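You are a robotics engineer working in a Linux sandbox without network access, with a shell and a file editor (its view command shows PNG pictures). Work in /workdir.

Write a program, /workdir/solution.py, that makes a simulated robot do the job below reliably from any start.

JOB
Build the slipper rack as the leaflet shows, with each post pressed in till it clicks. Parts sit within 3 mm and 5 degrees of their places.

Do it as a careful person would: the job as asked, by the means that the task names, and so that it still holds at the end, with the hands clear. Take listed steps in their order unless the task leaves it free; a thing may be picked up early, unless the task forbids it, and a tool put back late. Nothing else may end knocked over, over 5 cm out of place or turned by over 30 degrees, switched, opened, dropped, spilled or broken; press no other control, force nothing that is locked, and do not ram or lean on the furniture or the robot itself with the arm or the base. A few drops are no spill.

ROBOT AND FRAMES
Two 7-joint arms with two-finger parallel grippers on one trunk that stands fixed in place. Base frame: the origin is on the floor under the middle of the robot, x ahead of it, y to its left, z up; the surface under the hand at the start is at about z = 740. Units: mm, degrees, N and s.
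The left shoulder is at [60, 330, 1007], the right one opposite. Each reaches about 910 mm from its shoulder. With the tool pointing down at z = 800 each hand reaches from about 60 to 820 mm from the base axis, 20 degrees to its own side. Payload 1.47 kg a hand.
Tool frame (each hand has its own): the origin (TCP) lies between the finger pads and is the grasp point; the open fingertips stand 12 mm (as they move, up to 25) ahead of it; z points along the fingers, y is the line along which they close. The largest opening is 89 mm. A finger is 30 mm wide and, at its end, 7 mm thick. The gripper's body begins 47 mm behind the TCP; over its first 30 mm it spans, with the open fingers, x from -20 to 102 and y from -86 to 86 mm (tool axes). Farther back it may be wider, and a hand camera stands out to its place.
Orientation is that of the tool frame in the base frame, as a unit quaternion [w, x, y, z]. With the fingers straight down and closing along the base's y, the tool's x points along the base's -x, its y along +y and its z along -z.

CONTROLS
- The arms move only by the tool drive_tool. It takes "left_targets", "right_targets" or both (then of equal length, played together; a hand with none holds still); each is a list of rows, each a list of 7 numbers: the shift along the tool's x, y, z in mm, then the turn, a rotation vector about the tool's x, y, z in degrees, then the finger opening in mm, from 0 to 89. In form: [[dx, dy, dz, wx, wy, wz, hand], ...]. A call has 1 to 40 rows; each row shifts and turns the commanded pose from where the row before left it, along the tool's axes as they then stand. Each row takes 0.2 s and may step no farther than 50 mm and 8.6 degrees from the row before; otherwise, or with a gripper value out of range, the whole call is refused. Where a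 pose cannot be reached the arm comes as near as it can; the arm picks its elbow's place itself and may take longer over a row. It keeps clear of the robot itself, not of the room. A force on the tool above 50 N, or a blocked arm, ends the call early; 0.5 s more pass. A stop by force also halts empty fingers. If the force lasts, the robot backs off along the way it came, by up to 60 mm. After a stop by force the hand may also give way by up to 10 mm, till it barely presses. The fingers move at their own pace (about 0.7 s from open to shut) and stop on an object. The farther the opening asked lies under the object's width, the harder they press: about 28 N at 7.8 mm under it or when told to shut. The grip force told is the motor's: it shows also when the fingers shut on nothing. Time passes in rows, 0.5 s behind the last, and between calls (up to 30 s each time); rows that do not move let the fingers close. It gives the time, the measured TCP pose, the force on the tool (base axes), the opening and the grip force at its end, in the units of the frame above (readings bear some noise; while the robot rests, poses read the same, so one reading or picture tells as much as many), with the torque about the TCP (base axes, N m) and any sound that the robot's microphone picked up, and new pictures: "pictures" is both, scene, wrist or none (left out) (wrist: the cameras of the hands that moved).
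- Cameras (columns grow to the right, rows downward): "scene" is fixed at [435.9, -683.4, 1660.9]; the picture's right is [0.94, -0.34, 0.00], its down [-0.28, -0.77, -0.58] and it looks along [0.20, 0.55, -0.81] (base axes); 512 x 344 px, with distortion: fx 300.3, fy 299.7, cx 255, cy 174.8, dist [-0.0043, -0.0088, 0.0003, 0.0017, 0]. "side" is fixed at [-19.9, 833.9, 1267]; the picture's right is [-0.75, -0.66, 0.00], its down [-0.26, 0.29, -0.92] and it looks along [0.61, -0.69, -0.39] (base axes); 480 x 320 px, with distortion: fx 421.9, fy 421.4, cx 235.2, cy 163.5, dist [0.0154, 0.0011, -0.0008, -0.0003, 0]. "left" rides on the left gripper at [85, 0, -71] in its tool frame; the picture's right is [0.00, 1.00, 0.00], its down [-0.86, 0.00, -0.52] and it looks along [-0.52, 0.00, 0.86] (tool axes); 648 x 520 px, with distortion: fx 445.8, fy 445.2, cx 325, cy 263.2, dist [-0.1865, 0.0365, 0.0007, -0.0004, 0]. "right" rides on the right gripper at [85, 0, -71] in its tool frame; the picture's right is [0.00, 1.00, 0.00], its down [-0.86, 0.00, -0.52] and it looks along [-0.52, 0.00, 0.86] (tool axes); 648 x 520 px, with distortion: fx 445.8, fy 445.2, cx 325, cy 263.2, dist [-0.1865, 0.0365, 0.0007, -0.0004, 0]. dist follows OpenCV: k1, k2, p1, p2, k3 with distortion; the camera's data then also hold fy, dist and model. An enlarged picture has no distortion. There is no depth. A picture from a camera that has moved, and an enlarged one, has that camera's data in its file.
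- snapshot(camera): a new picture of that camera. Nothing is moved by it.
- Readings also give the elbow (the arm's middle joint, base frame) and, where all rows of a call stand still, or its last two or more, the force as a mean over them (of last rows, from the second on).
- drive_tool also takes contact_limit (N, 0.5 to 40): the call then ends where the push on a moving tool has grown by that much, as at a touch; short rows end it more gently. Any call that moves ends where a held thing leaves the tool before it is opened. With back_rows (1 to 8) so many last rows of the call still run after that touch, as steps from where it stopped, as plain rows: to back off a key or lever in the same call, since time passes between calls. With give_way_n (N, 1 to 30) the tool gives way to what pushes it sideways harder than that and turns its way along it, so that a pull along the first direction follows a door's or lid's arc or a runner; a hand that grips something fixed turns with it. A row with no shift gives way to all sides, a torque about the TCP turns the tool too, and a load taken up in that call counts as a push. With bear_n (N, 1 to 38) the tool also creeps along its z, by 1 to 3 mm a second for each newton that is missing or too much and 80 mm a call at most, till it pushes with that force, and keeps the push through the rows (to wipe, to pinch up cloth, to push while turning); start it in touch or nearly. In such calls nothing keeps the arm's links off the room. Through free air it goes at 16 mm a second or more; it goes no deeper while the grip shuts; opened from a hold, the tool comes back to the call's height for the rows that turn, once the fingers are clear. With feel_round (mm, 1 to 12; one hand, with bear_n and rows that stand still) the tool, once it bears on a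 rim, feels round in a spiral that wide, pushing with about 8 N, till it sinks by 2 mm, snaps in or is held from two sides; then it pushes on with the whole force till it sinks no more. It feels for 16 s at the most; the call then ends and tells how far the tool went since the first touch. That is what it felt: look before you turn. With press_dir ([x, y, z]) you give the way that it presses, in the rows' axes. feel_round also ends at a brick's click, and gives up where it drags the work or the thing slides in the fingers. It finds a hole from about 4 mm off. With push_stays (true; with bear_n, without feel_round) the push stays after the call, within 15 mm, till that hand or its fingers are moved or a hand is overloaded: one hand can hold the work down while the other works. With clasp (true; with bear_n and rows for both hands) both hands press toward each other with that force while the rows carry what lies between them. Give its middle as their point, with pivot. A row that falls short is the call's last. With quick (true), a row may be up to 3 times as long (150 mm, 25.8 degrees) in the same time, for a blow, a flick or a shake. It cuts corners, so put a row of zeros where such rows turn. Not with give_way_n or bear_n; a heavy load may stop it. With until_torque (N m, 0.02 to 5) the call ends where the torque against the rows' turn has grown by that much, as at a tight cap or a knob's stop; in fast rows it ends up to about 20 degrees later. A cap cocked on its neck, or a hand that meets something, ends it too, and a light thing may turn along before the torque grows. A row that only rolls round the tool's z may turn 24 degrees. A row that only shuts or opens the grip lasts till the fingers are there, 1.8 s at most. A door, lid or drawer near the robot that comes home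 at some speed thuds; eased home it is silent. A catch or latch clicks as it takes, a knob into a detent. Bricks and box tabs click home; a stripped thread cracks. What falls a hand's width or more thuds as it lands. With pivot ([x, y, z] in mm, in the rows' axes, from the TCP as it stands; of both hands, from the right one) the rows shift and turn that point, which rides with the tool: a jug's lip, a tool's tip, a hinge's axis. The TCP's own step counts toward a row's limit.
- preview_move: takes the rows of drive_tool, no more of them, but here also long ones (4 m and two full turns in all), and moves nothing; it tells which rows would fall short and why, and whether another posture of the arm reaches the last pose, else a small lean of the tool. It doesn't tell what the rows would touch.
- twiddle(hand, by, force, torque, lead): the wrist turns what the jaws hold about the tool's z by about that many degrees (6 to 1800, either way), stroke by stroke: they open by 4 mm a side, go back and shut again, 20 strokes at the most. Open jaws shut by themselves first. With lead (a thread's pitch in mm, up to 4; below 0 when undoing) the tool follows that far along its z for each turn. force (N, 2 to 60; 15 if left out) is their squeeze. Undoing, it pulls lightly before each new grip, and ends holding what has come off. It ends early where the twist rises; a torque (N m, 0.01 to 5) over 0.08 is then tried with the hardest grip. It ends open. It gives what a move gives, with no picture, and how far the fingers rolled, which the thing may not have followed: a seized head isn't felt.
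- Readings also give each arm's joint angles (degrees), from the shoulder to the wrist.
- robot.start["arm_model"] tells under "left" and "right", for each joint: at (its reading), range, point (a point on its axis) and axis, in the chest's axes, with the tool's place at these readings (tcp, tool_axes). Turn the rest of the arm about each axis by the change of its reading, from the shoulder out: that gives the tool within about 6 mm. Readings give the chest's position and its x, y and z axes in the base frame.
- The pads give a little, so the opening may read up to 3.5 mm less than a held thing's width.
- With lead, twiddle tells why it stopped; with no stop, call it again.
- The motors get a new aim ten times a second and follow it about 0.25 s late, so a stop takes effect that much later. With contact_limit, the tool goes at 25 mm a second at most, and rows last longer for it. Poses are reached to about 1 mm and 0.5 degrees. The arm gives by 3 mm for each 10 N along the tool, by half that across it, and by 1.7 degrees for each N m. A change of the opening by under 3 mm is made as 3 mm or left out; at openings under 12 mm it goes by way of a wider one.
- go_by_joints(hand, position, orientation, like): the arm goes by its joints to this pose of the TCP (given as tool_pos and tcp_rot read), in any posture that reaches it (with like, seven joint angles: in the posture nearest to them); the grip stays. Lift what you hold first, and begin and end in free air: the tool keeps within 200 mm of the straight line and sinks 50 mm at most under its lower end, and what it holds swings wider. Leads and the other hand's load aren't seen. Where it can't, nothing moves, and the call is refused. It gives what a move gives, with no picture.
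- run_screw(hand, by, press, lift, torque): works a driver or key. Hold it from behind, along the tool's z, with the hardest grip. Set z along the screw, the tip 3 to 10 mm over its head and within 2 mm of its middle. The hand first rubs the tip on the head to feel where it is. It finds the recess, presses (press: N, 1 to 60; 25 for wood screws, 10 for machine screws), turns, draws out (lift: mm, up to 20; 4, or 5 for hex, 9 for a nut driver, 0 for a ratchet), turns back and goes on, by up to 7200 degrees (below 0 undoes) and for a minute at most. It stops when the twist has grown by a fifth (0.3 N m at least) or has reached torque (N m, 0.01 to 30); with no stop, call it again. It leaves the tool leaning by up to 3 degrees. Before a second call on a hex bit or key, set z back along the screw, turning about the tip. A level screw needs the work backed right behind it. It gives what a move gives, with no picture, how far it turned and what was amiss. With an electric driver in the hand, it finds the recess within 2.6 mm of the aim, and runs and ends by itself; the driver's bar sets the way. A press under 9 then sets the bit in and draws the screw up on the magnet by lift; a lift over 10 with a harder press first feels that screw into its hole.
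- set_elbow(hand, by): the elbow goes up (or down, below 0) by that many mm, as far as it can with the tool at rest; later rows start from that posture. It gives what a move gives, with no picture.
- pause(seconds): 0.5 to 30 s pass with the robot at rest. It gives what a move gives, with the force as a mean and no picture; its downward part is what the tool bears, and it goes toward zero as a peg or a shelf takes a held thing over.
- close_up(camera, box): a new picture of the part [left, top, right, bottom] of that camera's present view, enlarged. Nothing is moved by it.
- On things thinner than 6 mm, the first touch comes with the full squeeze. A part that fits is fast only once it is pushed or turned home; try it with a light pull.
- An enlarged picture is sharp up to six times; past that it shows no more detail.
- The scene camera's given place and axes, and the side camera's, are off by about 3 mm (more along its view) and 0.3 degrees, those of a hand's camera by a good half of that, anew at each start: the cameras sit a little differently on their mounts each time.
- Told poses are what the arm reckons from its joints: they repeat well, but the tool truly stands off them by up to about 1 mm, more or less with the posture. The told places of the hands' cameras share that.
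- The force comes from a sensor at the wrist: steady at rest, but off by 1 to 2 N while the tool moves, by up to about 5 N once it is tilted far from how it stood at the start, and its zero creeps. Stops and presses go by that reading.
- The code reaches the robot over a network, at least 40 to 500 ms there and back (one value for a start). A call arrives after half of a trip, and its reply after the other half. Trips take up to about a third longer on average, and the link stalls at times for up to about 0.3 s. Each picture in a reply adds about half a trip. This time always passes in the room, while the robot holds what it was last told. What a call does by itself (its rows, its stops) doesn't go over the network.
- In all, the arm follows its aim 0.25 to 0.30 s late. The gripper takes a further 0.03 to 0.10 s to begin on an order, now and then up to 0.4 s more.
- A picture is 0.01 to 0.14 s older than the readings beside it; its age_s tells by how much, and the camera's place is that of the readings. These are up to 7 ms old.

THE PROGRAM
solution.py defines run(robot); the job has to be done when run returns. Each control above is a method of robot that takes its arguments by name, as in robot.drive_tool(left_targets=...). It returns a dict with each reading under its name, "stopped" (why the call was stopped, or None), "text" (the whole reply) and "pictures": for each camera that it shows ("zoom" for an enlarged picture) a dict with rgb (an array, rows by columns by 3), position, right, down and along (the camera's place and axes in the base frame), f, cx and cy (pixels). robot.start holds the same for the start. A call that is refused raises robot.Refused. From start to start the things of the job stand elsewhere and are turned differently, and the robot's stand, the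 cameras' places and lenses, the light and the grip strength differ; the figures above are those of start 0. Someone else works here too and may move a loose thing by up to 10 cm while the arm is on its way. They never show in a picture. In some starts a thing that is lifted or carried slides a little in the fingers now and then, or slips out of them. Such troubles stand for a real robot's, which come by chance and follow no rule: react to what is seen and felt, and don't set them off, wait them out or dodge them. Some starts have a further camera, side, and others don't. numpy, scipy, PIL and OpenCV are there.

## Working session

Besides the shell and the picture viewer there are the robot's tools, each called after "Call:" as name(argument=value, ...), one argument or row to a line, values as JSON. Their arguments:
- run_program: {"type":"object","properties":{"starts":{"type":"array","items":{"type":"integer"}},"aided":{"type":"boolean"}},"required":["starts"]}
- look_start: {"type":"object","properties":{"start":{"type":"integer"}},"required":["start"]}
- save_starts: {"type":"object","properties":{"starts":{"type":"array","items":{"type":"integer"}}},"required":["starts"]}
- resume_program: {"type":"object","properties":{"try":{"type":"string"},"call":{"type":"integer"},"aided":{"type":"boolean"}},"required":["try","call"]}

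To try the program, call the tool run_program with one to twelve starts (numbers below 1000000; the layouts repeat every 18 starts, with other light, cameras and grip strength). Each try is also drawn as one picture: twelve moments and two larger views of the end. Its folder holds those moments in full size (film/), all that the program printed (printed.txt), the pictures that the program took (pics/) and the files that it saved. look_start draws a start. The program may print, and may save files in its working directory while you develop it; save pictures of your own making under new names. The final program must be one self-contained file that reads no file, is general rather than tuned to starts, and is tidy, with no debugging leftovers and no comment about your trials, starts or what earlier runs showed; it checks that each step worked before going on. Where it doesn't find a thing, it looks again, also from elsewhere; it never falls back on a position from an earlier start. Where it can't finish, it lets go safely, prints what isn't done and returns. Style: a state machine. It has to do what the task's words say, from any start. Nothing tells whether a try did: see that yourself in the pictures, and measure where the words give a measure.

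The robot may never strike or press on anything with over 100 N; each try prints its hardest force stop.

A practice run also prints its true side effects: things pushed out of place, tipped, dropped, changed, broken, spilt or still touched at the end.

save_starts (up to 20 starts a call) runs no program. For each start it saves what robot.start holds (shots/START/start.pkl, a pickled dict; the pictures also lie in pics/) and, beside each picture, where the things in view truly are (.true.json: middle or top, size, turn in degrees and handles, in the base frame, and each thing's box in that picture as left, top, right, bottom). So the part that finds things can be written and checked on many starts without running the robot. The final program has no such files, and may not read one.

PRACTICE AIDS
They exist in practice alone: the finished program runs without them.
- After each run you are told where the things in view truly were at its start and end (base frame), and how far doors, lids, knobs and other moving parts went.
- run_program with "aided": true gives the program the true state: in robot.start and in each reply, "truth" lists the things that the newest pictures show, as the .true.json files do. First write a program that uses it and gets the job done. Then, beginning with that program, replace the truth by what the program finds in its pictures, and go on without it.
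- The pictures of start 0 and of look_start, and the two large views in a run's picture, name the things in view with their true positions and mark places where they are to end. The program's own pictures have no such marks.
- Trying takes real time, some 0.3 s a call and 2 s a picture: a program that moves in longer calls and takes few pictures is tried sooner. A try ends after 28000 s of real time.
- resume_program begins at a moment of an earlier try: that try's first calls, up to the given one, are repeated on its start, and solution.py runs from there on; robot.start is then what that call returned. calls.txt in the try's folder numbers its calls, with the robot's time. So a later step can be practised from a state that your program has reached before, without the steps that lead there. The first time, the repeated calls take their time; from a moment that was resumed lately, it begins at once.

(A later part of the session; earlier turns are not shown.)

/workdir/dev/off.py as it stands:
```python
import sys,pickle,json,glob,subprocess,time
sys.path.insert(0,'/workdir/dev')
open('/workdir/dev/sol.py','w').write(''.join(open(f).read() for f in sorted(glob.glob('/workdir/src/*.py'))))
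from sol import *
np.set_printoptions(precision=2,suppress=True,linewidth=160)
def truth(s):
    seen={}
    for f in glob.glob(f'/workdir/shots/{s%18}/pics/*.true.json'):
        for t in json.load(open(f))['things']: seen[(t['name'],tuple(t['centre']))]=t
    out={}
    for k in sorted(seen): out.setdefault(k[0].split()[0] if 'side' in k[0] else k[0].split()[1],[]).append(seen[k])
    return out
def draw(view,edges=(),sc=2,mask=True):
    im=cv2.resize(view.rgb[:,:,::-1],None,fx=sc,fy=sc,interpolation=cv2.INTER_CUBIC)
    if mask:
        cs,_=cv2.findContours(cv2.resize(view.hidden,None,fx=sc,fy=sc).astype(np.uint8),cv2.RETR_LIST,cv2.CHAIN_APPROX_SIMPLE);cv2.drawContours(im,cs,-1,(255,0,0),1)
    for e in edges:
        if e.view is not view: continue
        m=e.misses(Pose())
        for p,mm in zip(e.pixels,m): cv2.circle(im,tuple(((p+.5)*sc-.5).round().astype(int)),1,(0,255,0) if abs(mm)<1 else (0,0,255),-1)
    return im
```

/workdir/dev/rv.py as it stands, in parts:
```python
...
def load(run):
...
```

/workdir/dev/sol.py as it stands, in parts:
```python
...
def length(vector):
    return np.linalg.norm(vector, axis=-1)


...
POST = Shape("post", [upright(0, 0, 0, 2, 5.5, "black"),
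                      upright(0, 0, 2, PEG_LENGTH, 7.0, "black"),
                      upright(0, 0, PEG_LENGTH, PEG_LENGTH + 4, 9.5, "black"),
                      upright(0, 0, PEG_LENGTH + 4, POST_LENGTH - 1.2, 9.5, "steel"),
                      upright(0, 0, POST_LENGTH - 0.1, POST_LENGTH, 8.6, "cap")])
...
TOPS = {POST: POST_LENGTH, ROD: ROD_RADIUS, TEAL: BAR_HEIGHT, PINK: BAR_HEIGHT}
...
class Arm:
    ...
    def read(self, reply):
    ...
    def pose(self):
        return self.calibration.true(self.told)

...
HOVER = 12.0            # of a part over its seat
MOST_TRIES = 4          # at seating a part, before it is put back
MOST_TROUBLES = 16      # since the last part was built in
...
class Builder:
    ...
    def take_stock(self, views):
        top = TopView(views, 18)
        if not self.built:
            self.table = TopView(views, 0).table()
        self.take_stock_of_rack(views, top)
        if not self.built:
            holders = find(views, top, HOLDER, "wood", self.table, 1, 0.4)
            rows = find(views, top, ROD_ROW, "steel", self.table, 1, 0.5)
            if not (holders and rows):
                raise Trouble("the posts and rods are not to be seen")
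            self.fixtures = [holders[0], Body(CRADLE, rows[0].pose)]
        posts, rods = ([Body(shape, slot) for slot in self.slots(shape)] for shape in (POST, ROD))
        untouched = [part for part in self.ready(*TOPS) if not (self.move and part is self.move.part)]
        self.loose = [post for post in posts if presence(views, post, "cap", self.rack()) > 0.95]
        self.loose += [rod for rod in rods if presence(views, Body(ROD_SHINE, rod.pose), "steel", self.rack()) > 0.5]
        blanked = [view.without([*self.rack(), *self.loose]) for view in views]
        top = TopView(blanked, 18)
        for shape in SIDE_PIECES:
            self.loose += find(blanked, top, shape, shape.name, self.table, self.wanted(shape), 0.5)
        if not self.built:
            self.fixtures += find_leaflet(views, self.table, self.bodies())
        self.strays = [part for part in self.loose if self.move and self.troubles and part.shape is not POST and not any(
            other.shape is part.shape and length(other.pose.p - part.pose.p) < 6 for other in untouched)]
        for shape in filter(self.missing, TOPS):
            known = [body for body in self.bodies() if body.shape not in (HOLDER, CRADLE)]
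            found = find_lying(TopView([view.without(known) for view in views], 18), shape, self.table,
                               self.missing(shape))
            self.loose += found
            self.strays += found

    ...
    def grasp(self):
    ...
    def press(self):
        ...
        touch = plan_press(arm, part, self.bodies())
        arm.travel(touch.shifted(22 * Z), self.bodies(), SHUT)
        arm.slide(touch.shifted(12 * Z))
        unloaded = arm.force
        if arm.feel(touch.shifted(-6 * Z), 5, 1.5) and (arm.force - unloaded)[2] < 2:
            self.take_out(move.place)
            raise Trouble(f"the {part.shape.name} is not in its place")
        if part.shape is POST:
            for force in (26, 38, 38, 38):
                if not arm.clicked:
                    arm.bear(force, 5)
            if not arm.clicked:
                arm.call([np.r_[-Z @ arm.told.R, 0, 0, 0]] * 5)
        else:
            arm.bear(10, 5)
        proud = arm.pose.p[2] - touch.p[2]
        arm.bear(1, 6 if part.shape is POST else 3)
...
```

```bash
cd /workdir; sed -n 1520p solution.py; for r in 035_start102 035_start103 035_start106 038_start120 038_start121; do echo == $r; grep -B3 "recover.*slipped" runs/$r/log.txt | cut -c1-150; grep "   stray" runs/$r/log.txt | cut -c1-120; done
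```

```text
        self.strays = [part for part in self.loose if self.move and self.troubles and part.shape is not POST and not any(
== 035_start102
    #35 l n13 [638.2 158.9 768.3] h-99.2 l0.3 F [ 0.3  0.2 -0.1] w 29.1 J 5 41 14 94 -12 46 -75 
    #36 l n1 [637.  158.9 768.1] h-99.1 l0.3 F [-1.8  0.3  0.2] w 12.8 J 5 40 14 95 -12 46 -75 
    #37 l n6 [637.9 158.  808.9] h-99.2 l0.2 F [0.3 0.  0. ] w 0.0 J 5 37 15 94 -11 51 -76 ['stopped in row 6 (left hand): the held thing left the too
> recover t 110.0 call 37 the base slipped out of the fingers
== 035_start103
    #23 l n6 [432.7 159.3 808.8] h-81.2 l0.5 F [ 0.2  0.1 -0.7] w 16.6 J 2 5 22 141 -4 34 -53 
> set_down t 64.0 call 23
    #24 l n34 [637.7 529.4 916.1] h107.8 l0.3 F [ 0.  -0.2 -0.4] w 0.0 J -16 30 -4 85 2 66 87 ['stopped in row 33 (left hand): the held thing left the
> recover t 71.3 call 24 the teal slipped out of the fingers
--
    #360 l n6 [671.7 319.4 882.1] h0.0 l0.3 F [-0.2 -0.6 -0.6] w 18.9 J 20 34 -24 87 14 62 -8 
> align t 809.1 call 360
    #361 l n23 [ 546.6  153.9 1023.2] h-24.7 l0.4 F [-0.5 -0.5 -0.4] w 0.0 J 34 8 -15 98 2 74 -6 ['heard: thud', 'stopped in row 12 (left hand): the h
> recover t 812.0 call 361 the post slipped out of the fingers
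--
    #535 r n6 [ 573.4 -315.2  810.5] h0.2 l0.2 F [ 0.   0.1 -0.5] w 12.6 J -9 21 11 118 -5 42 5 
> align t 1208.7 call 535
    #536 r n23 [ 539.9 -197.7 1066.6] h48.8 l0.1 F [0.4 0.1 0.2] w 0.0 J -3 4 19 96 -1 80 -32 ['heard: thud', 'stopped in row 16 (right hand): the hel
> recover t 1212.4 call 536 the rod slipped out of the fingers
   stray teal mid [647.7 488.8 757. ] axis [3.1 9.5 0. ] roll 0 notch 0.15
   stray pink mid [565.5 386.6 754.4] axis [-2.1 -9.8  0. ] roll 0 notch 0.42
   stray post mid [653.  146.3 751.5] axis [ 8.1 -5.8  0.6] roll 0 notch -0.04
   stray post mid [581.8 538.4 749.5] axis [ 6.  -8.   0.5] roll 0 notch -0.01
   stray rod mid [ 555.3 -229.   759.1] axis [ 7.4  6.6 -0.9] roll 0 notch 0.01
   stray rod mid [ 573.7 -315.6  760.9] axis [10. -0. -0.] roll 0 notch -0.01
== 035_start106
    #466 l n13 [660.2 294.6 767.7] h-86.6 l0.1 F [-0.2  0.   0. ] w 32.1 J -6 40 11 94 -10 46 -77 
    #467 l n1 [660.3 294.8 767.7] h-86.6 l0.1 F [-0.2 -0.1  0. ] w 16.8 J -6 40 11 94 -10 46 -77 
    #468 l n6 [660.2 294.5 808.1] h-86.6 l0.1 F [-0.4 -0.3  0.1] w 0.0 J -6 36 12 94 -9 51 -78 ['stopped in row 6 (left hand): the held thing left the
> recover t 1039.1 call 468 the pink slipped out of the fingers
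   stray teal mid [475.8 336.1 757.1] axis [ 0.1 10.   0. ] roll 0 notch 0.29
   stray teal mid [513.6 338.3 756.9] axis [  0.4 -10.    0. ] roll 0 notch 0.31
   stray pink mid [657.5 288.2 754.6] axis [-1.7  9.9  0. ] roll 0 notch 0.28
== 038_start120
    #179 l n6 [721.4 469.7 882. ] h45.2 l0.3 F [-0.2  0.4 -0.8] w 18.9 J -9 47 -6 62 4 71 31 
> align t 474.2 call 179
    #180 l n20 [440.8 359.8 992.3] h10.9 l0.4 F [ 0.   0.3 -0.8] w 0.0 J -3 -18 -1 131 0 67 6 ['heard: thud', 'stopped in row 14 (left hand): the held
> recover t 477.9 call 180 the post slipped out of the fingers
   stray teal mid [459.4 152.4 756.9] axis [-6.8 -7.3  0. ] roll 0 notch 0.33
   stray post mid [400.3 350.1 749.5] axis [-9.6 -2.9  0.4] roll 1 notch 0.02
== 038_start121
    #22 l n6 [435.5 158.6 808. ] h-82.0 l0.5 F [ 0.  -0.3 -0.9] w 17.3 J 2 6 22 140 -3 35 -55 
> set_down t 68.1 call 22
    #23 l n34 [439.1 165.6 916.3] h-78.6 l0.2 F [-0.2 -0.3 -0.1] w 0.0 J 1 -8 22 133 4 54 -58 ['heard: thud', 'stopped in row 5 (left hand): the held 
> recover t 69.9 call 23 the teal slipped out of the fingers
   stray teal mid [431.8 167.1 753.5] axis [ 1.3 -9.9 -0.1] roll 0 notch 0.33
```

```bash
cd /workdir; python - <<'E'
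p='src/g_builder.py';s=open(p).read()
old=s[s.index("        self.strays = [part for part in self.loose if self.move and self.troubles"):s.index("        for shape in filter(self.missing, TOPS):")]
new='''        shifted = [part for part in self.loose if part.shape is not POST and not any(
            other.shape is part.shape and length(other.pose.p - part.pose.p) < 6 for other in untouched)]
        self.strays = shifted if self.move and self.troubles else []
'''
s=s.replace(old,new)
s=s.replace("for force in (26, 38, 38, 38):","for force in PRESS_FORCES:")
s=s.replace('''MOST_TRIES = 4 ''','''PRESS_FORCES = (16, 26, 32, 38, 38, 38)     # on a post, one after the other until it clicks
MOST_TRIES = 4 ''')
open(p,'w').write(s)
E
python build.py dev/devlog.py; awk 'length>120{print FILENAME": "FNR}' dev/sol.py; python -c "import ast;ast.parse(open('solution.py').read())"; grep -n "PRESS_FORCES" solution.py
```

```text
1393:PRESS_FORCES = (16, 26, 32, 38, 38, 38)     # on a post, one after the other until it clicks
1820:            for force in PRESS_FORCES:
```

Call:
run_program(
  starts=[124,125,126,127,128,129,130,131,132,133,134,135],
)

```text
start 124: the program ran to its end; ended at 1078 s after 484 calls; force stops 0; side effects: none; picture: runs/039_start124/film.png
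truly, at the start (base frame, mm): rack base middle [644.0, 21.0, 753.0], turned 168.0 degrees; teal side piece middle [462.0, 285.0, 761.0], turned 179.0 degrees; teal side piece middle [514.0, 338.0, 761.0], turned 2.0 degrees; shelf rod middle [625.0, -246.0, 762.0], turned 90.0 degrees; shelf rod middle [625.0, -284.0, 762.0], turned 90.0 degrees; shelf rod middle [625.0, -326.0, 762.0], turned 90.0 degrees; pink side piece middle [603.0, 286.0, 754.0], turned 1.0 degrees; pink side piece middle [660.0, 293.0, 754.0], turned -177.0 degrees; shelf rod middle [625.0, -366.0, 762.0], turned 90.0 degrees; shelf rod middle [625.0, -404.0, 762.0], turned 90.0 degrees; shelf rod middle [625.0, -444.0, 762.0], turned 90.0 degrees; rack post middle [720.0, 370.0, 799.0], turned -90.0 degrees; rack post middle [720.0, 320.0, 799.0], turned -90.0 degrees; rack post middle [720.0, 270.0, 799.0], turned -90.0 degrees; rack post middle [720.0, 220.0, 799.0], turned -90.0 degrees; rack post middle [770.0, 370.0, 799.0], turned -90.0 degrees
truly, at the end (base frame, mm): rack base middle [524.0, 13.0, 753.0], turned 90.0 degrees; teal side piece middle [524.0, -137.0, 862.0], turned 90.0 degrees; teal side piece middle [524.0, 163.0, 862.0], turned -90.0 degrees; shelf rod middle [566.0, 14.0, 865.0], turned -180.0 degrees; shelf rod middle [524.0, 14.0, 865.0], turned -180.0 degrees; shelf rod middle [482.0, 14.0, 865.0], turned -180.0 degrees; pink side piece middle [524.0, -137.0, 972.0], turned 90.0 degrees; pink side piece middle [524.0, 163.0, 972.0], turned -90.0 degrees; shelf rod middle [566.0, 14.0, 982.0], turned -180.0 degrees; shelf rod middle [524.0, 13.0, 982.0], turned -180.0 degrees; shelf rod middle [482.0, 13.0, 982.0], turned -180.0 degrees; rack post middle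 [600.0, 163.0, 805.0], turned -110.0 degrees; rack post middle [449.0, -137.0, 805.0], turned -90.0 degrees; rack post middle [450.0, 163.0, 805.0], turned -110.0 degrees; rack post middle [599.0, -137.0, 805.0], turned -174.0 degrees; rack post middle [449.0, 163.0, 922.0], turned -110.0 degrees
The rack is built.

start 125: the program ran to its end; ended at 1195 s after 482 calls; force stops 0; side effects: none; picture: runs/039_start125/film.png
truly, at the start (base frame, mm): rack base middle [573.0, 39.0, 753.0], turned 25.0 degrees; teal side piece middle [405.0, 302.0, 761.0], turned 12.0 degrees; teal side piece middle [482.0, 383.0, 761.0], turned 5.0 degrees; shelf rod middle [575.0, -196.0, 762.0], turned 90.0 degrees; shelf rod middle [575.0, -234.0, 762.0], turned 90.0 degrees; shelf rod middle [575.0, -276.0, 762.0], turned 90.0 degrees; pink side piece middle [543.0, 356.0, 754.0], turned 5.0 degrees; pink side piece middle [615.0, 301.0, 754.0], turned -3.0 degrees; shelf rod middle [575.0, -316.0, 762.0], turned 90.0 degrees; shelf rod middle [575.0, -354.0, 762.0], turned 90.0 degrees; shelf rod middle [575.0, -394.0, 762.0], turned 90.0 degrees; rack post middle [670.0, 420.0, 799.0], turned -90.0 degrees; rack post middle [670.0, 370.0, 799.0], turned -90.0 degrees; rack post middle [670.0, 320.0, 799.0], turned -90.0 degrees; rack post middle [670.0, 270.0, 799.0], turned -90.0 degrees; rack post middle [720.0, 420.0, 799.0], turned -90.0 degrees
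truly, at the end (base frame, mm): rack base middle [524.0, 42.0, 753.0], turned -108.0 degrees; teal side piece middle [478.0, -101.0, 862.0], turned 72.0 degrees; teal side piece middle [569.0, 184.0, 862.0], turned -108.0 degrees; shelf rod middle [563.0, 28.0, 865.0], turned 162.0 degrees; shelf rod middle [523.0, 41.0, 865.0], turned 162.0 degrees; shelf rod middle [483.0, 54.0, 865.0], turned 162.0 degrees; pink side piece middle [569.0, 185.0, 972.0], turned -108.0 degrees; pink side piece middle [478.0, -101.0, 972.0], turned 72.0 degrees; shelf rod middle [564.0, 29.0, 982.0], turned 162.0 degrees; shelf rod middle [523.0, 41.0, 982.0], turned 162.0 degrees; shelf rod middle [484.0, 55.0, 982.0], turned 162.0 degrees; rack post middle [641.0, 161.0, 805.0], turned -108.0 degrees; rack post middle [406.0, -78.0, 805.0], turned 172.0 degrees; rack post middle [498.0, 207.0, 805.0], turned -109.0 degrees; rack post middle [549.0, -124.0, 805.0], turned -88.0 degrees; rack post middle [498.0, 207.0, 922.0], turned -108.0 degrees
The rack is built.

start 126: the program ran to its end; ended at 1377 s after 577 calls; force stops 0; side effects: none; picture: runs/039_start126/film.png
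truly, at the start (base frame, mm): rack base middle [619.0, -156.0, 753.0], turned 173.0 degrees; teal side piece middle [472.0, 203.0, 761.0], turned 179.0 degrees; teal side piece middle [574.0, 218.0, 761.0], turned 0.0 degrees; shelf rod middle [625.0, -296.0, 762.0], turned 90.0 degrees; shelf rod middle [625.0, -334.0, 762.0], turned 90.0 degrees; shelf rod middle [625.0, -376.0, 762.0], turned 90.0 degrees; pink side piece middle [599.0, 417.0, 754.0], turned -111.0 degrees; pink side piece middle [639.0, 144.0, 754.0], turned -167.0 degrees; shelf rod middle [625.0, -416.0, 762.0], turned 90.0 degrees; shelf rod middle [625.0, -454.0, 762.0], turned 90.0 degrees; shelf rod middle [625.0, -494.0, 762.0], turned 90.0 degrees; rack post middle [720.0, 320.0, 799.0], turned -90.0 degrees; rack post middle [720.0, 270.0, 799.0], turned -90.0 degrees; rack post middle [720.0, 220.0, 799.0], turned -90.0 degrees; rack post middle [720.0, 170.0, 799.0], turned -90.0 degrees; rack post middle [770.0, 320.0, 799.0], turned -90.0 degrees
truly, at the end (base frame, mm): rack base middle [515.0, 68.0, 753.0], turned 90.0 degrees; teal side piece middle [516.0, -82.0, 862.0], turned 91.0 degrees; teal side piece middle [513.0, 218.0, 862.0], turned -90.0 degrees; shelf rod middle [557.0, 67.0, 865.0], turned -180.0 degrees; shelf rod middle [515.0, 67.0, 865.0], turned -180.0 degrees; shelf rod middle [473.0, 67.0, 865.0], turned -179.0 degrees; pink side piece middle [513.0, 218.0, 972.0], turned -90.0 degrees; pink side piece middle [516.0, -83.0, 972.0], turned 91.0 degrees; shelf rod middle [556.0, 67.0, 982.0], turned -179.0 degrees; shelf rod middle [514.0, 66.0, 982.0], turned -179.0 degrees; shelf rod middle [472.0, 66.0, 982.0], turned -179.0 degrees; rack post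 middle [439.0, 217.0, 805.0], turned -150.0 degrees; rack post middle [591.0, -82.0, 922.0], turned -129.0 degrees; rack post middle [441.0, -83.0, 805.0], turned -90.0 degrees; rack post middle [591.0, -82.0, 805.0], turned -90.0 degrees; rack post middle [438.0, 217.0, 922.0], turned -110.0 degrees
Trouble: the teal is not where it was.
Trouble: it is not clear how the post lies.
The rack is built.

start 127: the program ran to its end; ended at 1169 s after 496 calls; force stops 0; side effects: none; picture: runs/039_start127/film.png
truly, at the start (base frame, mm): rack base middle [600.0, 58.0, 753.0], turned -96.0 degrees; teal side piece middle [405.0, 366.0, 761.0], turned -7.0 degrees; teal side piece middle [438.0, 96.0, 761.0], turned 164.0 degrees; shelf rod middle [575.0, -196.0, 762.0], turned 90.0 degrees; shelf rod middle [575.0, -234.0, 762.0], turned 90.0 degrees; shelf rod middle [575.0, -276.0, 762.0], turned 90.0 degrees; pink side piece middle [548.0, 333.0, 754.0], turned 40.0 degrees; pink side piece middle [774.0, 475.0, 754.0], turned -98.0 degrees; shelf rod middle [575.0, -316.0, 762.0], turned 90.0 degrees; shelf rod middle [575.0, -354.0, 762.0], turned 90.0 degrees; shelf rod middle [575.0, -394.0, 762.0], turned 90.0 degrees; rack post middle [670.0, 420.0, 799.0], turned -90.0 degrees; rack post middle [670.0, 370.0, 799.0], turned -90.0 degrees; rack post middle [670.0, 320.0, 799.0], turned -90.0 degrees; rack post middle [670.0, 270.0, 799.0], turned -90.0 degrees; rack post middle [720.0, 420.0, 799.0], turned -90.0 degrees
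truly, at the end (base frame, mm): rack base middle [468.0, 59.0, 753.0], turned -90.0 degrees; teal side piece middle [467.0, -91.0, 862.0], turned 90.0 degrees; teal side piece middle [469.0, 209.0, 862.0], turned -90.0 degrees; shelf rod middle [510.0, 58.0, 865.0], turned 180.0 degrees; shelf rod middle [468.0, 58.0, 865.0], turned 180.0 degrees; shelf rod middle [427.0, 58.0, 865.0], turned 180.0 degrees; pink side piece middle [468.0, -91.0, 972.0], turned 90.0 degrees; pink side piece middle [470.0, 209.0, 972.0], turned -90.0 degrees; shelf rod middle [511.0, 58.0, 982.0], turned 180.0 degrees; shelf rod middle [469.0, 58.0, 982.0], turned 180.0 degrees; shelf rod middle [427.0, 59.0, 982.0], turned 180.0 degrees; rack post middle [542.0, -92.0, 805.0], turned -170.0 degrees; rack post middle [392.0, -91.0, 805.0], turned 170.0 degrees; rack post middle [392.0, -91.0, 922.0], turned -150.0 degrees; rack post middle [394.0, 209.0, 805.0], turned -71.0 degrees; rack post middle [544.0, 208.0, 805.0], turned -151.0 degrees
The rack is built.

start 128: the program ran to its end; ended at 1123 s after 507 calls; force stops 0; side effects: none; picture: runs/039_start128/film.png
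truly, at the start (base frame, mm): rack base middle [635.0, 129.0, 753.0], turned -107.0 degrees; teal side piece middle [606.0, 621.0, 761.0], turned 67.0 degrees; teal side piece middle [507.0, 434.0, 761.0], turned -12.0 degrees; shelf rod middle [575.0, -96.0, 762.0], turned 90.0 degrees; shelf rod middle [575.0, -134.0, 762.0], turned 90.0 degrees; shelf rod middle [575.0, -176.0, 762.0], turned 90.0 degrees; pink side piece middle [418.0, 476.0, 754.0], turned 15.0 degrees; pink side piece middle [613.0, 425.0, 754.0], turned 167.0 degrees; shelf rod middle [575.0, -216.0, 762.0], turned 90.0 degrees; shelf rod middle [575.0, -254.0, 762.0], turned 90.0 degrees; shelf rod middle [575.0, -294.0, 762.0], turned 90.0 degrees; rack post middle [670.0, 520.0, 799.0], turned -90.0 degrees; rack post middle [670.0, 470.0, 799.0], turned -90.0 degrees; rack post middle [670.0, 420.0, 799.0], turned -90.0 degrees; rack post middle [670.0, 370.0, 799.0], turned -90.0 degrees; rack post middle [720.0, 520.0, 799.0], turned -90.0 degrees
truly, at the end (base frame, mm): rack base middle [467.0, 146.0, 753.0], turned -89.0 degrees; teal side piece middle [466.0, 296.0, 862.0], turned -89.0 degrees; teal side piece middle [469.0, -4.0, 862.0], turned 91.0 degrees; shelf rod middle [509.0, 147.0, 865.0], turned -179.0 degrees; shelf rod middle [467.0, 146.0, 865.0], turned -179.0 degrees; shelf rod middle [425.0, 145.0, 865.0], turned -179.0 degrees; pink side piece middle [465.0, 296.0, 972.0], turned -89.0 degrees; pink side piece middle [469.0, -4.0, 972.0], turned 91.0 degrees; shelf rod middle [509.0, 147.0, 982.0], turned -179.0 degrees; shelf rod middle [467.0, 146.0, 982.0], turned -179.0 degrees; shelf rod middle [425.0, 146.0, 982.0], turned -179.0 degrees; rack post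 middle [544.0, -3.0, 805.0], turned -169.0 degrees; rack post middle [541.0, 297.0, 805.0], turned -131.0 degrees; rack post middle [391.0, 295.0, 805.0], turned -150.0 degrees; rack post middle [544.0, -3.0, 922.0], turned -130.0 degrees; rack post middle [394.0, -5.0, 805.0], turned 170.0 degrees
Trouble: the teal is not where it was.
The rack is built.

start 129: the program ran to its end; ended at 1307 s after 505 calls; force stops 0; side effects: none; picture: runs/039_start129/film.png
truly, at the start (base frame, mm): rack base middle [603.0, 104.0, 753.0], turned -163.0 degrees; teal side piece middle [618.0, 294.0, 761.0], turned 85.0 degrees; teal side piece middle [527.0, 491.0, 761.0], turned -170.0 degrees; shelf rod middle [625.0, -96.0, 762.0], turned 90.0 degrees; shelf rod middle [625.0, -134.0, 762.0], turned 90.0 degrees; shelf rod middle [625.0, -176.0, 762.0], turned 90.0 degrees; pink side piece middle [592.0, 465.0, 754.0], turned 4.0 degrees; pink side piece middle [655.0, 522.0, 754.0], turned 173.0 degrees; shelf rod middle [625.0, -216.0, 762.0], turned 90.0 degrees; shelf rod middle [625.0, -254.0, 762.0], turned 90.0 degrees; shelf rod middle [625.0, -294.0, 762.0], turned 90.0 degrees; rack post middle [720.0, 520.0, 799.0], turned -90.0 degrees; rack post middle [720.0, 470.0, 799.0], turned -90.0 degrees; rack post middle [720.0, 420.0, 799.0], turned -90.0 degrees; rack post middle [720.0, 370.0, 799.0], turned -90.0 degrees; rack post middle [770.0, 520.0, 799.0], turned -90.0 degrees
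truly, at the end (base frame, mm): rack base middle [524.0, 154.0, 753.0], turned 90.0 degrees; teal side piece middle [523.0, 304.0, 862.0], turned -90.0 degrees; teal side piece middle [524.0, 4.0, 862.0], turned 90.0 degrees; shelf rod middle [566.0, 155.0, 865.0], turned -180.0 degrees; shelf rod middle [523.0, 153.0, 865.0], turned -180.0 degrees; shelf rod middle [481.0, 154.0, 865.0], turned -180.0 degrees; pink side piece middle [523.0, 3.0, 972.0], turned 90.0 degrees; pink side piece middle [523.0, 304.0, 972.0], turned -90.0 degrees; shelf rod middle [565.0, 155.0, 982.0], turned -180.0 degrees; shelf rod middle [523.0, 153.0, 982.0], turned -180.0 degrees; shelf rod middle [481.0, 152.0, 982.0], turned -180.0 degrees; rack post middle [599.0, 304.0, 805.0], turned -109.0 degrees; rack post middle [449.0, 4.0, 805.0], turned -159.0 degrees; rack post middle [449.0, 304.0, 805.0], turned -109.0 degrees; rack post middle [599.0, 4.0, 805.0], turned 180.0 degrees; rack post middle [448.0, 304.0, 922.0], turned -110.0 degrees
The rack is built.

start 130: the program ran to its end; ended at 1365 s after 549 calls; force stops 0; side effects: none; picture: runs/039_start130/film.png
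truly, at the start (base frame, mm): rack base middle [574.0, 60.0, 753.0], turned -28.0 degrees; teal side piece middle [426.0, 357.0, 761.0], turned -4.0 degrees; teal side piece middle [523.0, 342.0, 761.0], turned -18.0 degrees; shelf rod middle [575.0, -196.0, 762.0], turned 90.0 degrees; shelf rod middle [575.0, -234.0, 762.0], turned 90.0 degrees; shelf rod middle [575.0, -276.0, 762.0], turned 90.0 degrees; pink side piece middle [727.0, 542.0, 754.0], turned -108.0 degrees; pink side piece middle [609.0, 362.0, 754.0], turned -9.0 degrees; shelf rod middle [575.0, -316.0, 762.0], turned 90.0 degrees; shelf rod middle [575.0, -354.0, 762.0], turned 90.0 degrees; shelf rod middle [575.0, -394.0, 762.0], turned 90.0 degrees; rack post middle [670.0, 420.0, 799.0], turned -90.0 degrees; rack post middle [670.0, 370.0, 799.0], turned -90.0 degrees; rack post middle [670.0, 320.0, 799.0], turned -90.0 degrees; rack post middle [670.0, 270.0, 799.0], turned -90.0 degrees; rack post middle [720.0, 420.0, 799.0], turned -90.0 degrees
truly, at the end (base frame, mm): rack base middle [484.0, 48.0, 753.0], turned -90.0 degrees; teal side piece middle [484.0, 198.0, 862.0], turned -90.0 degrees; teal side piece middle [483.0, -102.0, 862.0], turned 90.0 degrees; shelf rod middle [525.0, 47.0, 865.0], turned 180.0 degrees; shelf rod middle [483.0, 49.0, 865.0], turned 180.0 degrees; shelf rod middle [441.0, 48.0, 865.0], turned 180.0 degrees; pink side piece middle [483.0, 198.0, 972.0], turned -90.0 degrees; pink side piece middle [483.0, -102.0, 972.0], turned 90.0 degrees; shelf rod middle [525.0, 49.0, 982.0], turned 180.0 degrees; shelf rod middle [483.0, 48.0, 982.0], turned 180.0 degrees; shelf rod middle [441.0, 49.0, 982.0], turned 180.0 degrees; rack post middle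 [409.0, 198.0, 805.0], turned -110.0 degrees; rack post middle [408.0, -102.0, 805.0], turned 170.0 degrees; rack post middle [558.0, -102.0, 805.0], turned -91.0 degrees; rack post middle [559.0, 198.0, 805.0], turned -90.0 degrees; rack post middle [409.0, 198.0, 922.0], turned -110.0 degrees
Trouble: the post slipped out of the fingers.
The rack is built.

start 131: the program ran to its end; ended at 1173 s after 554 calls; force stops 0; side effects: none; picture: runs/039_start131/film.png
truly, at the start (base frame, mm): rack base middle [656.0, 1.0, 753.0], turned -95.0 degrees; teal side piece middle [465.0, 366.0, 761.0], turned 5.0 degrees; teal side piece middle [529.0, 484.0, 761.0], turned 1.0 degrees; shelf rod middle [625.0, -196.0, 762.0], turned 90.0 degrees; shelf rod middle [625.0, -234.0, 762.0], turned 90.0 degrees; shelf rod middle [625.0, -276.0, 762.0], turned 90.0 degrees; pink side piece middle [740.0, 500.0, 754.0], turned 102.0 degrees; pink side piece middle [637.0, 203.0, 754.0], turned -89.0 degrees; shelf rod middle [625.0, -316.0, 762.0], turned 90.0 degrees; shelf rod middle [625.0, -354.0, 762.0], turned 90.0 degrees; shelf rod middle [625.0, -394.0, 762.0], turned 90.0 degrees; rack post middle [720.0, 420.0, 799.0], turned -90.0 degrees; rack post middle [720.0, 370.0, 799.0], turned -90.0 degrees; rack post middle [720.0, 320.0, 799.0], turned -90.0 degrees; rack post middle [720.0, 270.0, 799.0], turned -90.0 degrees; rack post middle [770.0, 420.0, 799.0], turned -90.0 degrees
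truly, at the end (base frame, mm): rack base middle [517.0, 57.0, 753.0], turned -90.0 degrees; teal side piece middle [518.0, -93.0, 862.0], turned 90.0 degrees; teal side piece middle [516.0, 207.0, 862.0], turned -90.0 degrees; shelf rod middle [560.0, 58.0, 865.0], turned -180.0 degrees; shelf rod middle [517.0, 56.0, 865.0], turned -180.0 degrees; shelf rod middle [475.0, 56.0, 865.0], turned -180.0 degrees; pink side piece middle [517.0, 208.0, 972.0], turned -89.0 degrees; pink side piece middle [519.0, -93.0, 972.0], turned 90.0 degrees; shelf rod middle [560.0, 57.0, 982.0], turned -180.0 degrees; shelf rod middle [518.0, 56.0, 982.0], turned -180.0 degrees; shelf rod middle [476.0, 56.0, 982.0], turned -180.0 degrees; rack post middle [443.0, -93.0, 805.0], turned 170.0 degrees; rack post middle [591.0, 208.0, 805.0], turned -150.0 degrees; rack post middle [593.0, -93.0, 922.0], turned -130.0 degrees; rack post middle [593.0, -92.0, 805.0], turned -90.0 degrees; rack post middle [441.0, 207.0, 922.0], turned -110.0 degrees
Trouble: the fingers did not get hold of the pink.
The rack is built.

start 132: the program ran to its end; ended at 1589 s after 666 calls; force stops 0; side effects: none; picture: runs/039_start132/film.png
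truly, at the start (base frame, mm): rack base middle [580.0, -3.0, 753.0], turned -90.0 degrees; teal side piece middle [405.0, 317.0, 761.0], turned 179.0 degrees; teal side piece middle [458.0, 382.0, 761.0], turned 6.0 degrees; shelf rod middle [575.0, -246.0, 762.0], turned 90.0 degrees; shelf rod middle [575.0, -284.0, 762.0], turned 90.0 degrees; shelf rod middle [575.0, -326.0, 762.0], turned 90.0 degrees; pink side piece middle [576.0, 357.0, 754.0], turned 154.0 degrees; pink side piece middle [432.0, 70.0, 754.0], turned -172.0 degrees; shelf rod middle [575.0, -366.0, 762.0], turned 90.0 degrees; shelf rod middle [575.0, -404.0, 762.0], turned 90.0 degrees; shelf rod middle [575.0, -444.0, 762.0], turned 90.0 degrees; rack post middle [670.0, 370.0, 799.0], turned -90.0 degrees; rack post middle [670.0, 320.0, 799.0], turned -90.0 degrees; rack post middle [670.0, 270.0, 799.0], turned -90.0 degrees; rack post middle [670.0, 220.0, 799.0], turned -90.0 degrees; rack post middle [720.0, 370.0, 799.0], turned -90.0 degrees
truly, at the end (base frame, mm): rack base middle [468.0, 13.0, 753.0], turned -90.0 degrees; teal side piece middle [468.0, -137.0, 862.0], turned 90.0 degrees; teal side piece middle [468.0, 163.0, 862.0], turned -90.0 degrees; shelf rod middle [510.0, 13.0, 865.0], turned -180.0 degrees; shelf rod middle [468.0, 13.0, 865.0], turned -180.0 degrees; shelf rod middle [426.0, 13.0, 865.0], turned -180.0 degrees; pink side piece middle [468.0, -137.0, 972.0], turned 90.0 degrees; pink side piece middle [468.0, 163.0, 972.0], turned -90.0 degrees; shelf rod middle [510.0, 14.0, 982.0], turned -180.0 degrees; shelf rod middle [468.0, 13.0, 982.0], turned -180.0 degrees; shelf rod middle [426.0, 13.0, 982.0], turned -180.0 degrees; rack post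 middle [394.0, -137.0, 805.0], turned 170.0 degrees; rack post middle [542.0, 163.0, 805.0], turned -69.0 degrees; rack post middle [543.0, -136.0, 922.0], turned -117.0 degrees; rack post middle [544.0, -137.0, 805.0], turned -90.0 degrees; rack post middle [393.0, 163.0, 922.0], turned -110.0 degrees
Trouble: the base is not where it was.
Trouble: a teal is not to be seen.
Trouble: the post does not go in.
Trouble: something is under the post.
Trouble: something is under the post.
The rack is built.

start 133: the program ran to its end; ended at 1955 s after 672 calls; force stops 0; side effects: none; picture: runs/039_start133/film.png
truly, at the start (base frame, mm): rack base middle [581.0, 98.0, 753.0], turned -109.0 degrees; teal side piece middle [479.0, 446.0, 761.0], turned 7.0 degrees; teal side piece middle [663.0, 473.0, 761.0], turned -175.0 degrees; shelf rod middle [625.0, -146.0, 762.0], turned 90.0 degrees; shelf rod middle [625.0, -184.0, 762.0], turned 90.0 degrees; shelf rod middle [625.0, -226.0, 762.0], turned 90.0 degrees; pink side piece middle [569.0, 397.0, 754.0], turned -2.0 degrees; pink side piece middle [867.0, 420.0, 754.0], turned 0.0 degrees; shelf rod middle [625.0, -266.0, 762.0], turned 90.0 degrees; shelf rod middle [625.0, -304.0, 762.0], turned 90.0 degrees; shelf rod middle [625.0, -344.0, 762.0], turned 90.0 degrees; rack post middle [720.0, 470.0, 799.0], turned -90.0 degrees; rack post middle [720.0, 420.0, 799.0], turned -90.0 degrees; rack post middle [720.0, 370.0, 799.0], turned -90.0 degrees; rack post middle [720.0, 320.0, 799.0], turned -90.0 degrees; rack post middle [770.0, 470.0, 799.0], turned -90.0 degrees
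truly, at the end (base frame, mm): rack base middle [517.0, 89.0, 753.0], turned -90.0 degrees; teal side piece middle [517.0, -62.0, 862.0], turned 90.0 degrees; teal side piece middle [517.0, 239.0, 862.0], turned -90.0 degrees; shelf rod middle [559.0, 89.0, 865.0], turned -180.0 degrees; shelf rod middle [517.0, 88.0, 865.0], turned -180.0 degrees; shelf rod middle [475.0, 89.0, 865.0], turned -180.0 degrees; pink side piece middle [518.0, -62.0, 972.0], turned 90.0 degrees; pink side piece middle [802.0, 427.0, 754.0], turned 179.0 degrees; shelf rod middle [625.0, -266.0, 762.0], turned 90.0 degrees; shelf rod middle [625.0, -304.0, 762.0], turned 90.0 degrees; shelf rod middle [625.0, -344.0, 762.0], turned 90.0 degrees; rack post middle [592.0, -61.0, 805.0], turned -176.0 degrees; rack post middle [442.0, -62.0, 805.0], turned 170.0 degrees; rack post middle [442.0, 239.0, 805.0], turned -150.0 degrees; rack post middle [592.0, -61.0, 922.0], turned -129.0 degrees; rack post middle [592.0, 239.0, 805.0], turned -150.0 degrees
Trouble: the pink slipped out of the fingers.
Trouble: no pink can be taken to its place.
Trouble: no pink can be taken to its place.
Trouble: no pink can be taken to its place.
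Trouble: no pink can be taken to its place.
Trouble: no pink can be taken to its place.
Trouble: no pink can be taken to its place.
Trouble: no pink can be taken to its place.
Trouble: no pink can be taken to its place.
Trouble: no pink can be taken to its place.
Trouble: no pink can be taken to its place.
Trouble: no pink can be taken to its place.
Trouble: no pink can be taken to its place.
Trouble: no pink can be taken to its place.
Trouble: no pink can be taken to its place.
Trouble: no pink can be taken to its place.
Trouble: no pink can be taken to its place.
Not done: 3 x rod not in place, 1 x pink not in place.

start 134: the program ran to its end; ended at 1184 s after 509 calls; force stops 0; side effects: none; picture: runs/039_start134/film.png
truly, at the start (base frame, mm): rack base middle [629.0, 39.0, 753.0], turned -113.0 degrees; teal side piece middle [413.0, 223.0, 761.0], turned 11.0 degrees; teal side piece middle [479.0, 346.0, 761.0], turned -2.0 degrees; shelf rod middle [575.0, -196.0, 762.0], turned 90.0 degrees; shelf rod middle [575.0, -234.0, 762.0], turned 90.0 degrees; shelf rod middle [575.0, -276.0, 762.0], turned 90.0 degrees; pink side piece middle [568.0, 359.0, 754.0], turned -4.0 degrees; pink side piece middle [850.0, 366.0, 754.0], turned 166.0 degrees; shelf rod middle [575.0, -316.0, 762.0], turned 90.0 degrees; shelf rod middle [575.0, -354.0, 762.0], turned 90.0 degrees; shelf rod middle [575.0, -394.0, 762.0], turned 90.0 degrees; rack post middle [670.0, 420.0, 799.0], turned -90.0 degrees; rack post middle [670.0, 370.0, 799.0], turned -90.0 degrees; rack post middle [670.0, 320.0, 799.0], turned -90.0 degrees; rack post middle [670.0, 270.0, 799.0], turned -90.0 degrees; rack post middle [720.0, 420.0, 799.0], turned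 -90.0 degrees
truly, at the end (base frame, mm): rack base middle [547.0, 42.0, 753.0], turned 48.0 degrees; teal side piece middle [447.0, -70.0, 862.0], turned 48.0 degrees; teal side piece middle [647.0, 154.0, 862.0], turned -132.0 degrees; shelf rod middle [578.0, 13.0, 865.0], turned 138.0 degrees; shelf rod middle [547.0, 41.0, 865.0], turned 138.0 degrees; shelf rod middle [515.0, 69.0, 865.0], turned 138.0 degrees; pink side piece middle [447.0, -70.0, 972.0], turned 48.0 degrees; pink side piece middle [648.0, 154.0, 972.0], turned -132.0 degrees; shelf rod middle [578.0, 13.0, 982.0], turned 138.0 degrees; shelf rod middle [548.0, 42.0, 982.0], turned 138.0 degrees; shelf rod middle [516.0, 70.0, 982.0], turned 138.0 degrees; rack post middle [703.0, 104.0, 922.0], turned -112.0 degrees; rack post middle [703.0, 104.0, 805.0], turned -139.0 degrees; rack post middle [591.0, 204.0, 805.0], turned -111.0 degrees; rack post middle [503.0, -120.0, 805.0], turned -92.0 degrees; rack post middle [591.0, 204.0, 922.0], turned -112.0 degrees
The rack is built.

start 135: the program ran to its end; ended at 1258 s after 534 calls; force stops 0; side effects: none; picture: runs/039_start135/film.png
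truly, at the start (base frame, mm): rack base middle [657.0, -76.0, 753.0], turned -72.0 degrees; teal side piece middle [520.0, 193.0, 761.0], turned -122.0 degrees; teal side piece middle [661.0, 412.0, 761.0], turned 87.0 degrees; shelf rod middle [625.0, -296.0, 762.0], turned 90.0 degrees; shelf rod middle [625.0, -334.0, 762.0], turned 90.0 degrees; shelf rod middle [625.0, -376.0, 762.0], turned 90.0 degrees; pink side piece middle [463.0, 20.0, 754.0], turned 163.0 degrees; pink side piece middle [644.0, 243.0, 754.0], turned 4.0 degrees; shelf rod middle [625.0, -416.0, 762.0], turned 90.0 degrees; shelf rod middle [625.0, -454.0, 762.0], turned 90.0 degrees; shelf rod middle [625.0, -494.0, 762.0], turned 90.0 degrees; rack post middle [720.0, 320.0, 799.0], turned -90.0 degrees; rack post middle [720.0, 270.0, 799.0], turned -90.0 degrees; rack post middle [720.0, 220.0, 799.0], turned -90.0 degrees; rack post middle [720.0, 170.0, 799.0], turned -90.0 degrees; rack post middle [770.0, 320.0, 799.0], turned -90.0 degrees
truly, at the end (base frame, mm): rack base middle [524.0, 20.0, 753.0], turned -90.0 degrees; teal side piece middle [525.0, -131.0, 862.0], turned 90.0 degrees; teal side piece middle [523.0, 170.0, 862.0], turned -90.0 degrees; shelf rod middle [566.0, 19.0, 865.0], turned -180.0 degrees; shelf rod middle [524.0, 19.0, 865.0], turned -180.0 degrees; shelf rod middle [482.0, 19.0, 865.0], turned -180.0 degrees; pink side piece middle [523.0, 170.0, 972.0], turned -89.0 degrees; pink side piece middle [525.0, -131.0, 972.0], turned 90.0 degrees; shelf rod middle [566.0, 20.0, 982.0], turned -180.0 degrees; shelf rod middle [524.0, 18.0, 982.0], turned -180.0 degrees; shelf rod middle [482.0, 18.0, 982.0], turned -180.0 degrees; rack post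 middle [600.0, -130.0, 805.0], turned -110.0 degrees; rack post middle [448.0, 169.0, 805.0], turned -70.0 degrees; rack post middle [600.0, -130.0, 922.0], turned -129.0 degrees; rack post middle [598.0, 170.0, 805.0], turned -70.0 degrees; rack post middle [450.0, -131.0, 805.0], turned -110.0 degrees
The rack is built.
```

```bash
cd /workdir
grep -v '#' runs/039_start133/log.txt | sed -n '/recover.*slipped/,$p' | grep -v "fit v\[.*, .*\]" | head -24 | cut -c1-170; grep -B9 "recover.*slipped" runs/039_start133/log.txt | cut -c1-170; python - <<'E'
import pickle
V=pickle.load(open('/workdir/runs/039_start133/views.pkl','rb'))
print([(i,v['state']) for i,v in enumerate(V) if v['state']=='tidy'][:6],len(V))
E
```

```text
> recover t 1009.6 call 415 the pink slipped out of the fingers
> withdraw t 1009.6 call 415
> survey t 1011.5 call 416
   fit v[67] base black+teal+pink+cap [ 0.8 -0.   0.   0.   0.  -0.4 -0.1] share 0.79 n 757 [517.2  88.9 740. ] h90.1 l0.0
   fit v[70] pink pink [-0.6 -0.4  0.   0.   0.  -0.4 -1.4] share 0.87 n 178 [804.4 423.4 740. ] h89.6 l0.0
   presence p0.00 p0.00 p0.00 p0.00 p0.00 p0.00 p0.00 p0.00 r1.00 r1.00 r1.00 r0.00 r0.00 r0.00
> tidy t 1047.5 call 429
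   stray pink mid [801.8 426.3 753.6] axis [ 0.1 10.   0. ] roll 180 notch -0.16
> choose t 1059.1 call 433
> recover t 1059.1 call 433 no pink can be taken to its place
> withdraw t 1059.1 call 433
> survey t 1074.0 call 434
   fit v[75] base black [ 0.5  4.6  0.   0.   0.   0.4 -0.1] share 0.63 n 153 [517.4  86.5 740. ] h90.4 l0.0
   fit v[75] base black+teal+pink+cap [-2.3 -0.5  0.   0.   0.   0.4 -0.2] share 0.86 n 350 [517.6  86.6 740. ] h90.4 l0.0
   fit v[77] pink pink [ 0.2  1.4  0.   0.   0.  -0.6 -0.5] share 0.81 n 174 [800.6 426.2 740. ] h89.4 l0.0
   presence p0.84 p0.00 p0.68 p0.16 p0.63 p0.00 p0.68 p0.00 r1.00 r1.00 r1.00 r0.00 r0.00 r0.00
> choose t 1111.3 call 448
> recover t 1111.3 call 448 no pink can be taken to its place
> withdraw t 1111.3 call 448
> survey t 1111.3 call 448
   fit v[80] base black [1.6 2.4 0.  0.  0.  0.3 0.1] share 0.54 n 107 [517.6  87.6 740. ] h90.3 l0.0
   fit v[80] base black+teal+pink+cap [ 0.7 -0.3  0.   0.   0.  -0.1 -0.2] share 0.80 n 503 [518.   87.3 740. ] h90.4 l0.0
   fit v[82] pink pink [ 1.1 -0.7  0.   0.   0.  -0.6  0.1] share 0.96 n 191 [802.7 425.1 740. ] h89.4 l0.0
   presence p0.16 p0.00 p0.00 p0.00 p0.00 p0.00 p0.00 p0.00 r1.00 r1.00 r1.00 r0.00 r0.00 r0.02
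    #410 l n2 [815.  419.4 840.9] h90.0 l32.3 F [-0.1 -0.1  0.1] w 32.0 J -2 48 -6 81 21 20 67 
   fit v[65] pink pink [-0.7 -1.5  0.   0.   0.   0.1  0. ] share 0.84 n 390 [865.6 419.8 740. ] h-90.0 l0.0
> grasp t 998.3 call 410
    #411 l n4 [825.6 420.  817.6] h90.0 l31.7 F [-0.3 -0.7 -0.2] w 32.0 J -2 52 -6 77 21 21 68 
    #412 l n13 [853.4 419.7 775.8] h90.0 l32.0 F [-0.3 -0.1 -0.1] w 32.0 J -3 64 -6 64 20 22 69 
    #413 l n1 [854.6 420.  781. ] h90.0 l32.4 F [-1.1 -0.2  4.5] w 20.0 J -3 63 -6 64 20 22 69 
    #414 l n6 [853.7 420.3 815.4] h90.0 l32.1 F [-0.3 -0.3 -0.8] w 19.5 J -2 59 -7 65 20 25 70 
> set_down t 1007.3 call 414
    #415 l n29 [832.8 427.1 928.7] h79.7 l30.0 F [-0.5 -0.4  0.1] w 0.0 J -2 46 -9 68 16 37 63 ['heard: thud', 'stopped in row 6 (left hand): the held thing left the tool
> recover t 1009.6 call 415 the pink slipped out of the fingers
[(71, 'tidy'), (72, 'tidy')] 148
```

```bash
cd /workdir; python dev/rv.py 2 1.0 039_start133:71,72; cat dev/st.py
```

```text
from off import *
import io,zlib,sol
def names():
    d={k:v for k,v in vars(sol).items() if isinstance(v,Shape)}
    d.update({'P%d'%i:p for i,p in enumerate(PLACES)});d['robot']=None;return d
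def states(run): return pickle.load(open(f'/workdir/runs/{run}/states.pkl','rb'))
def builder(data):
    d=names()
    class U(pickle.Unpickler):
        def persistent_load(_,k): return d[k] if k in d else getattr(sol,k[1:])
    return U(io.BytesIO(zlib.decompress(data))).load()
```

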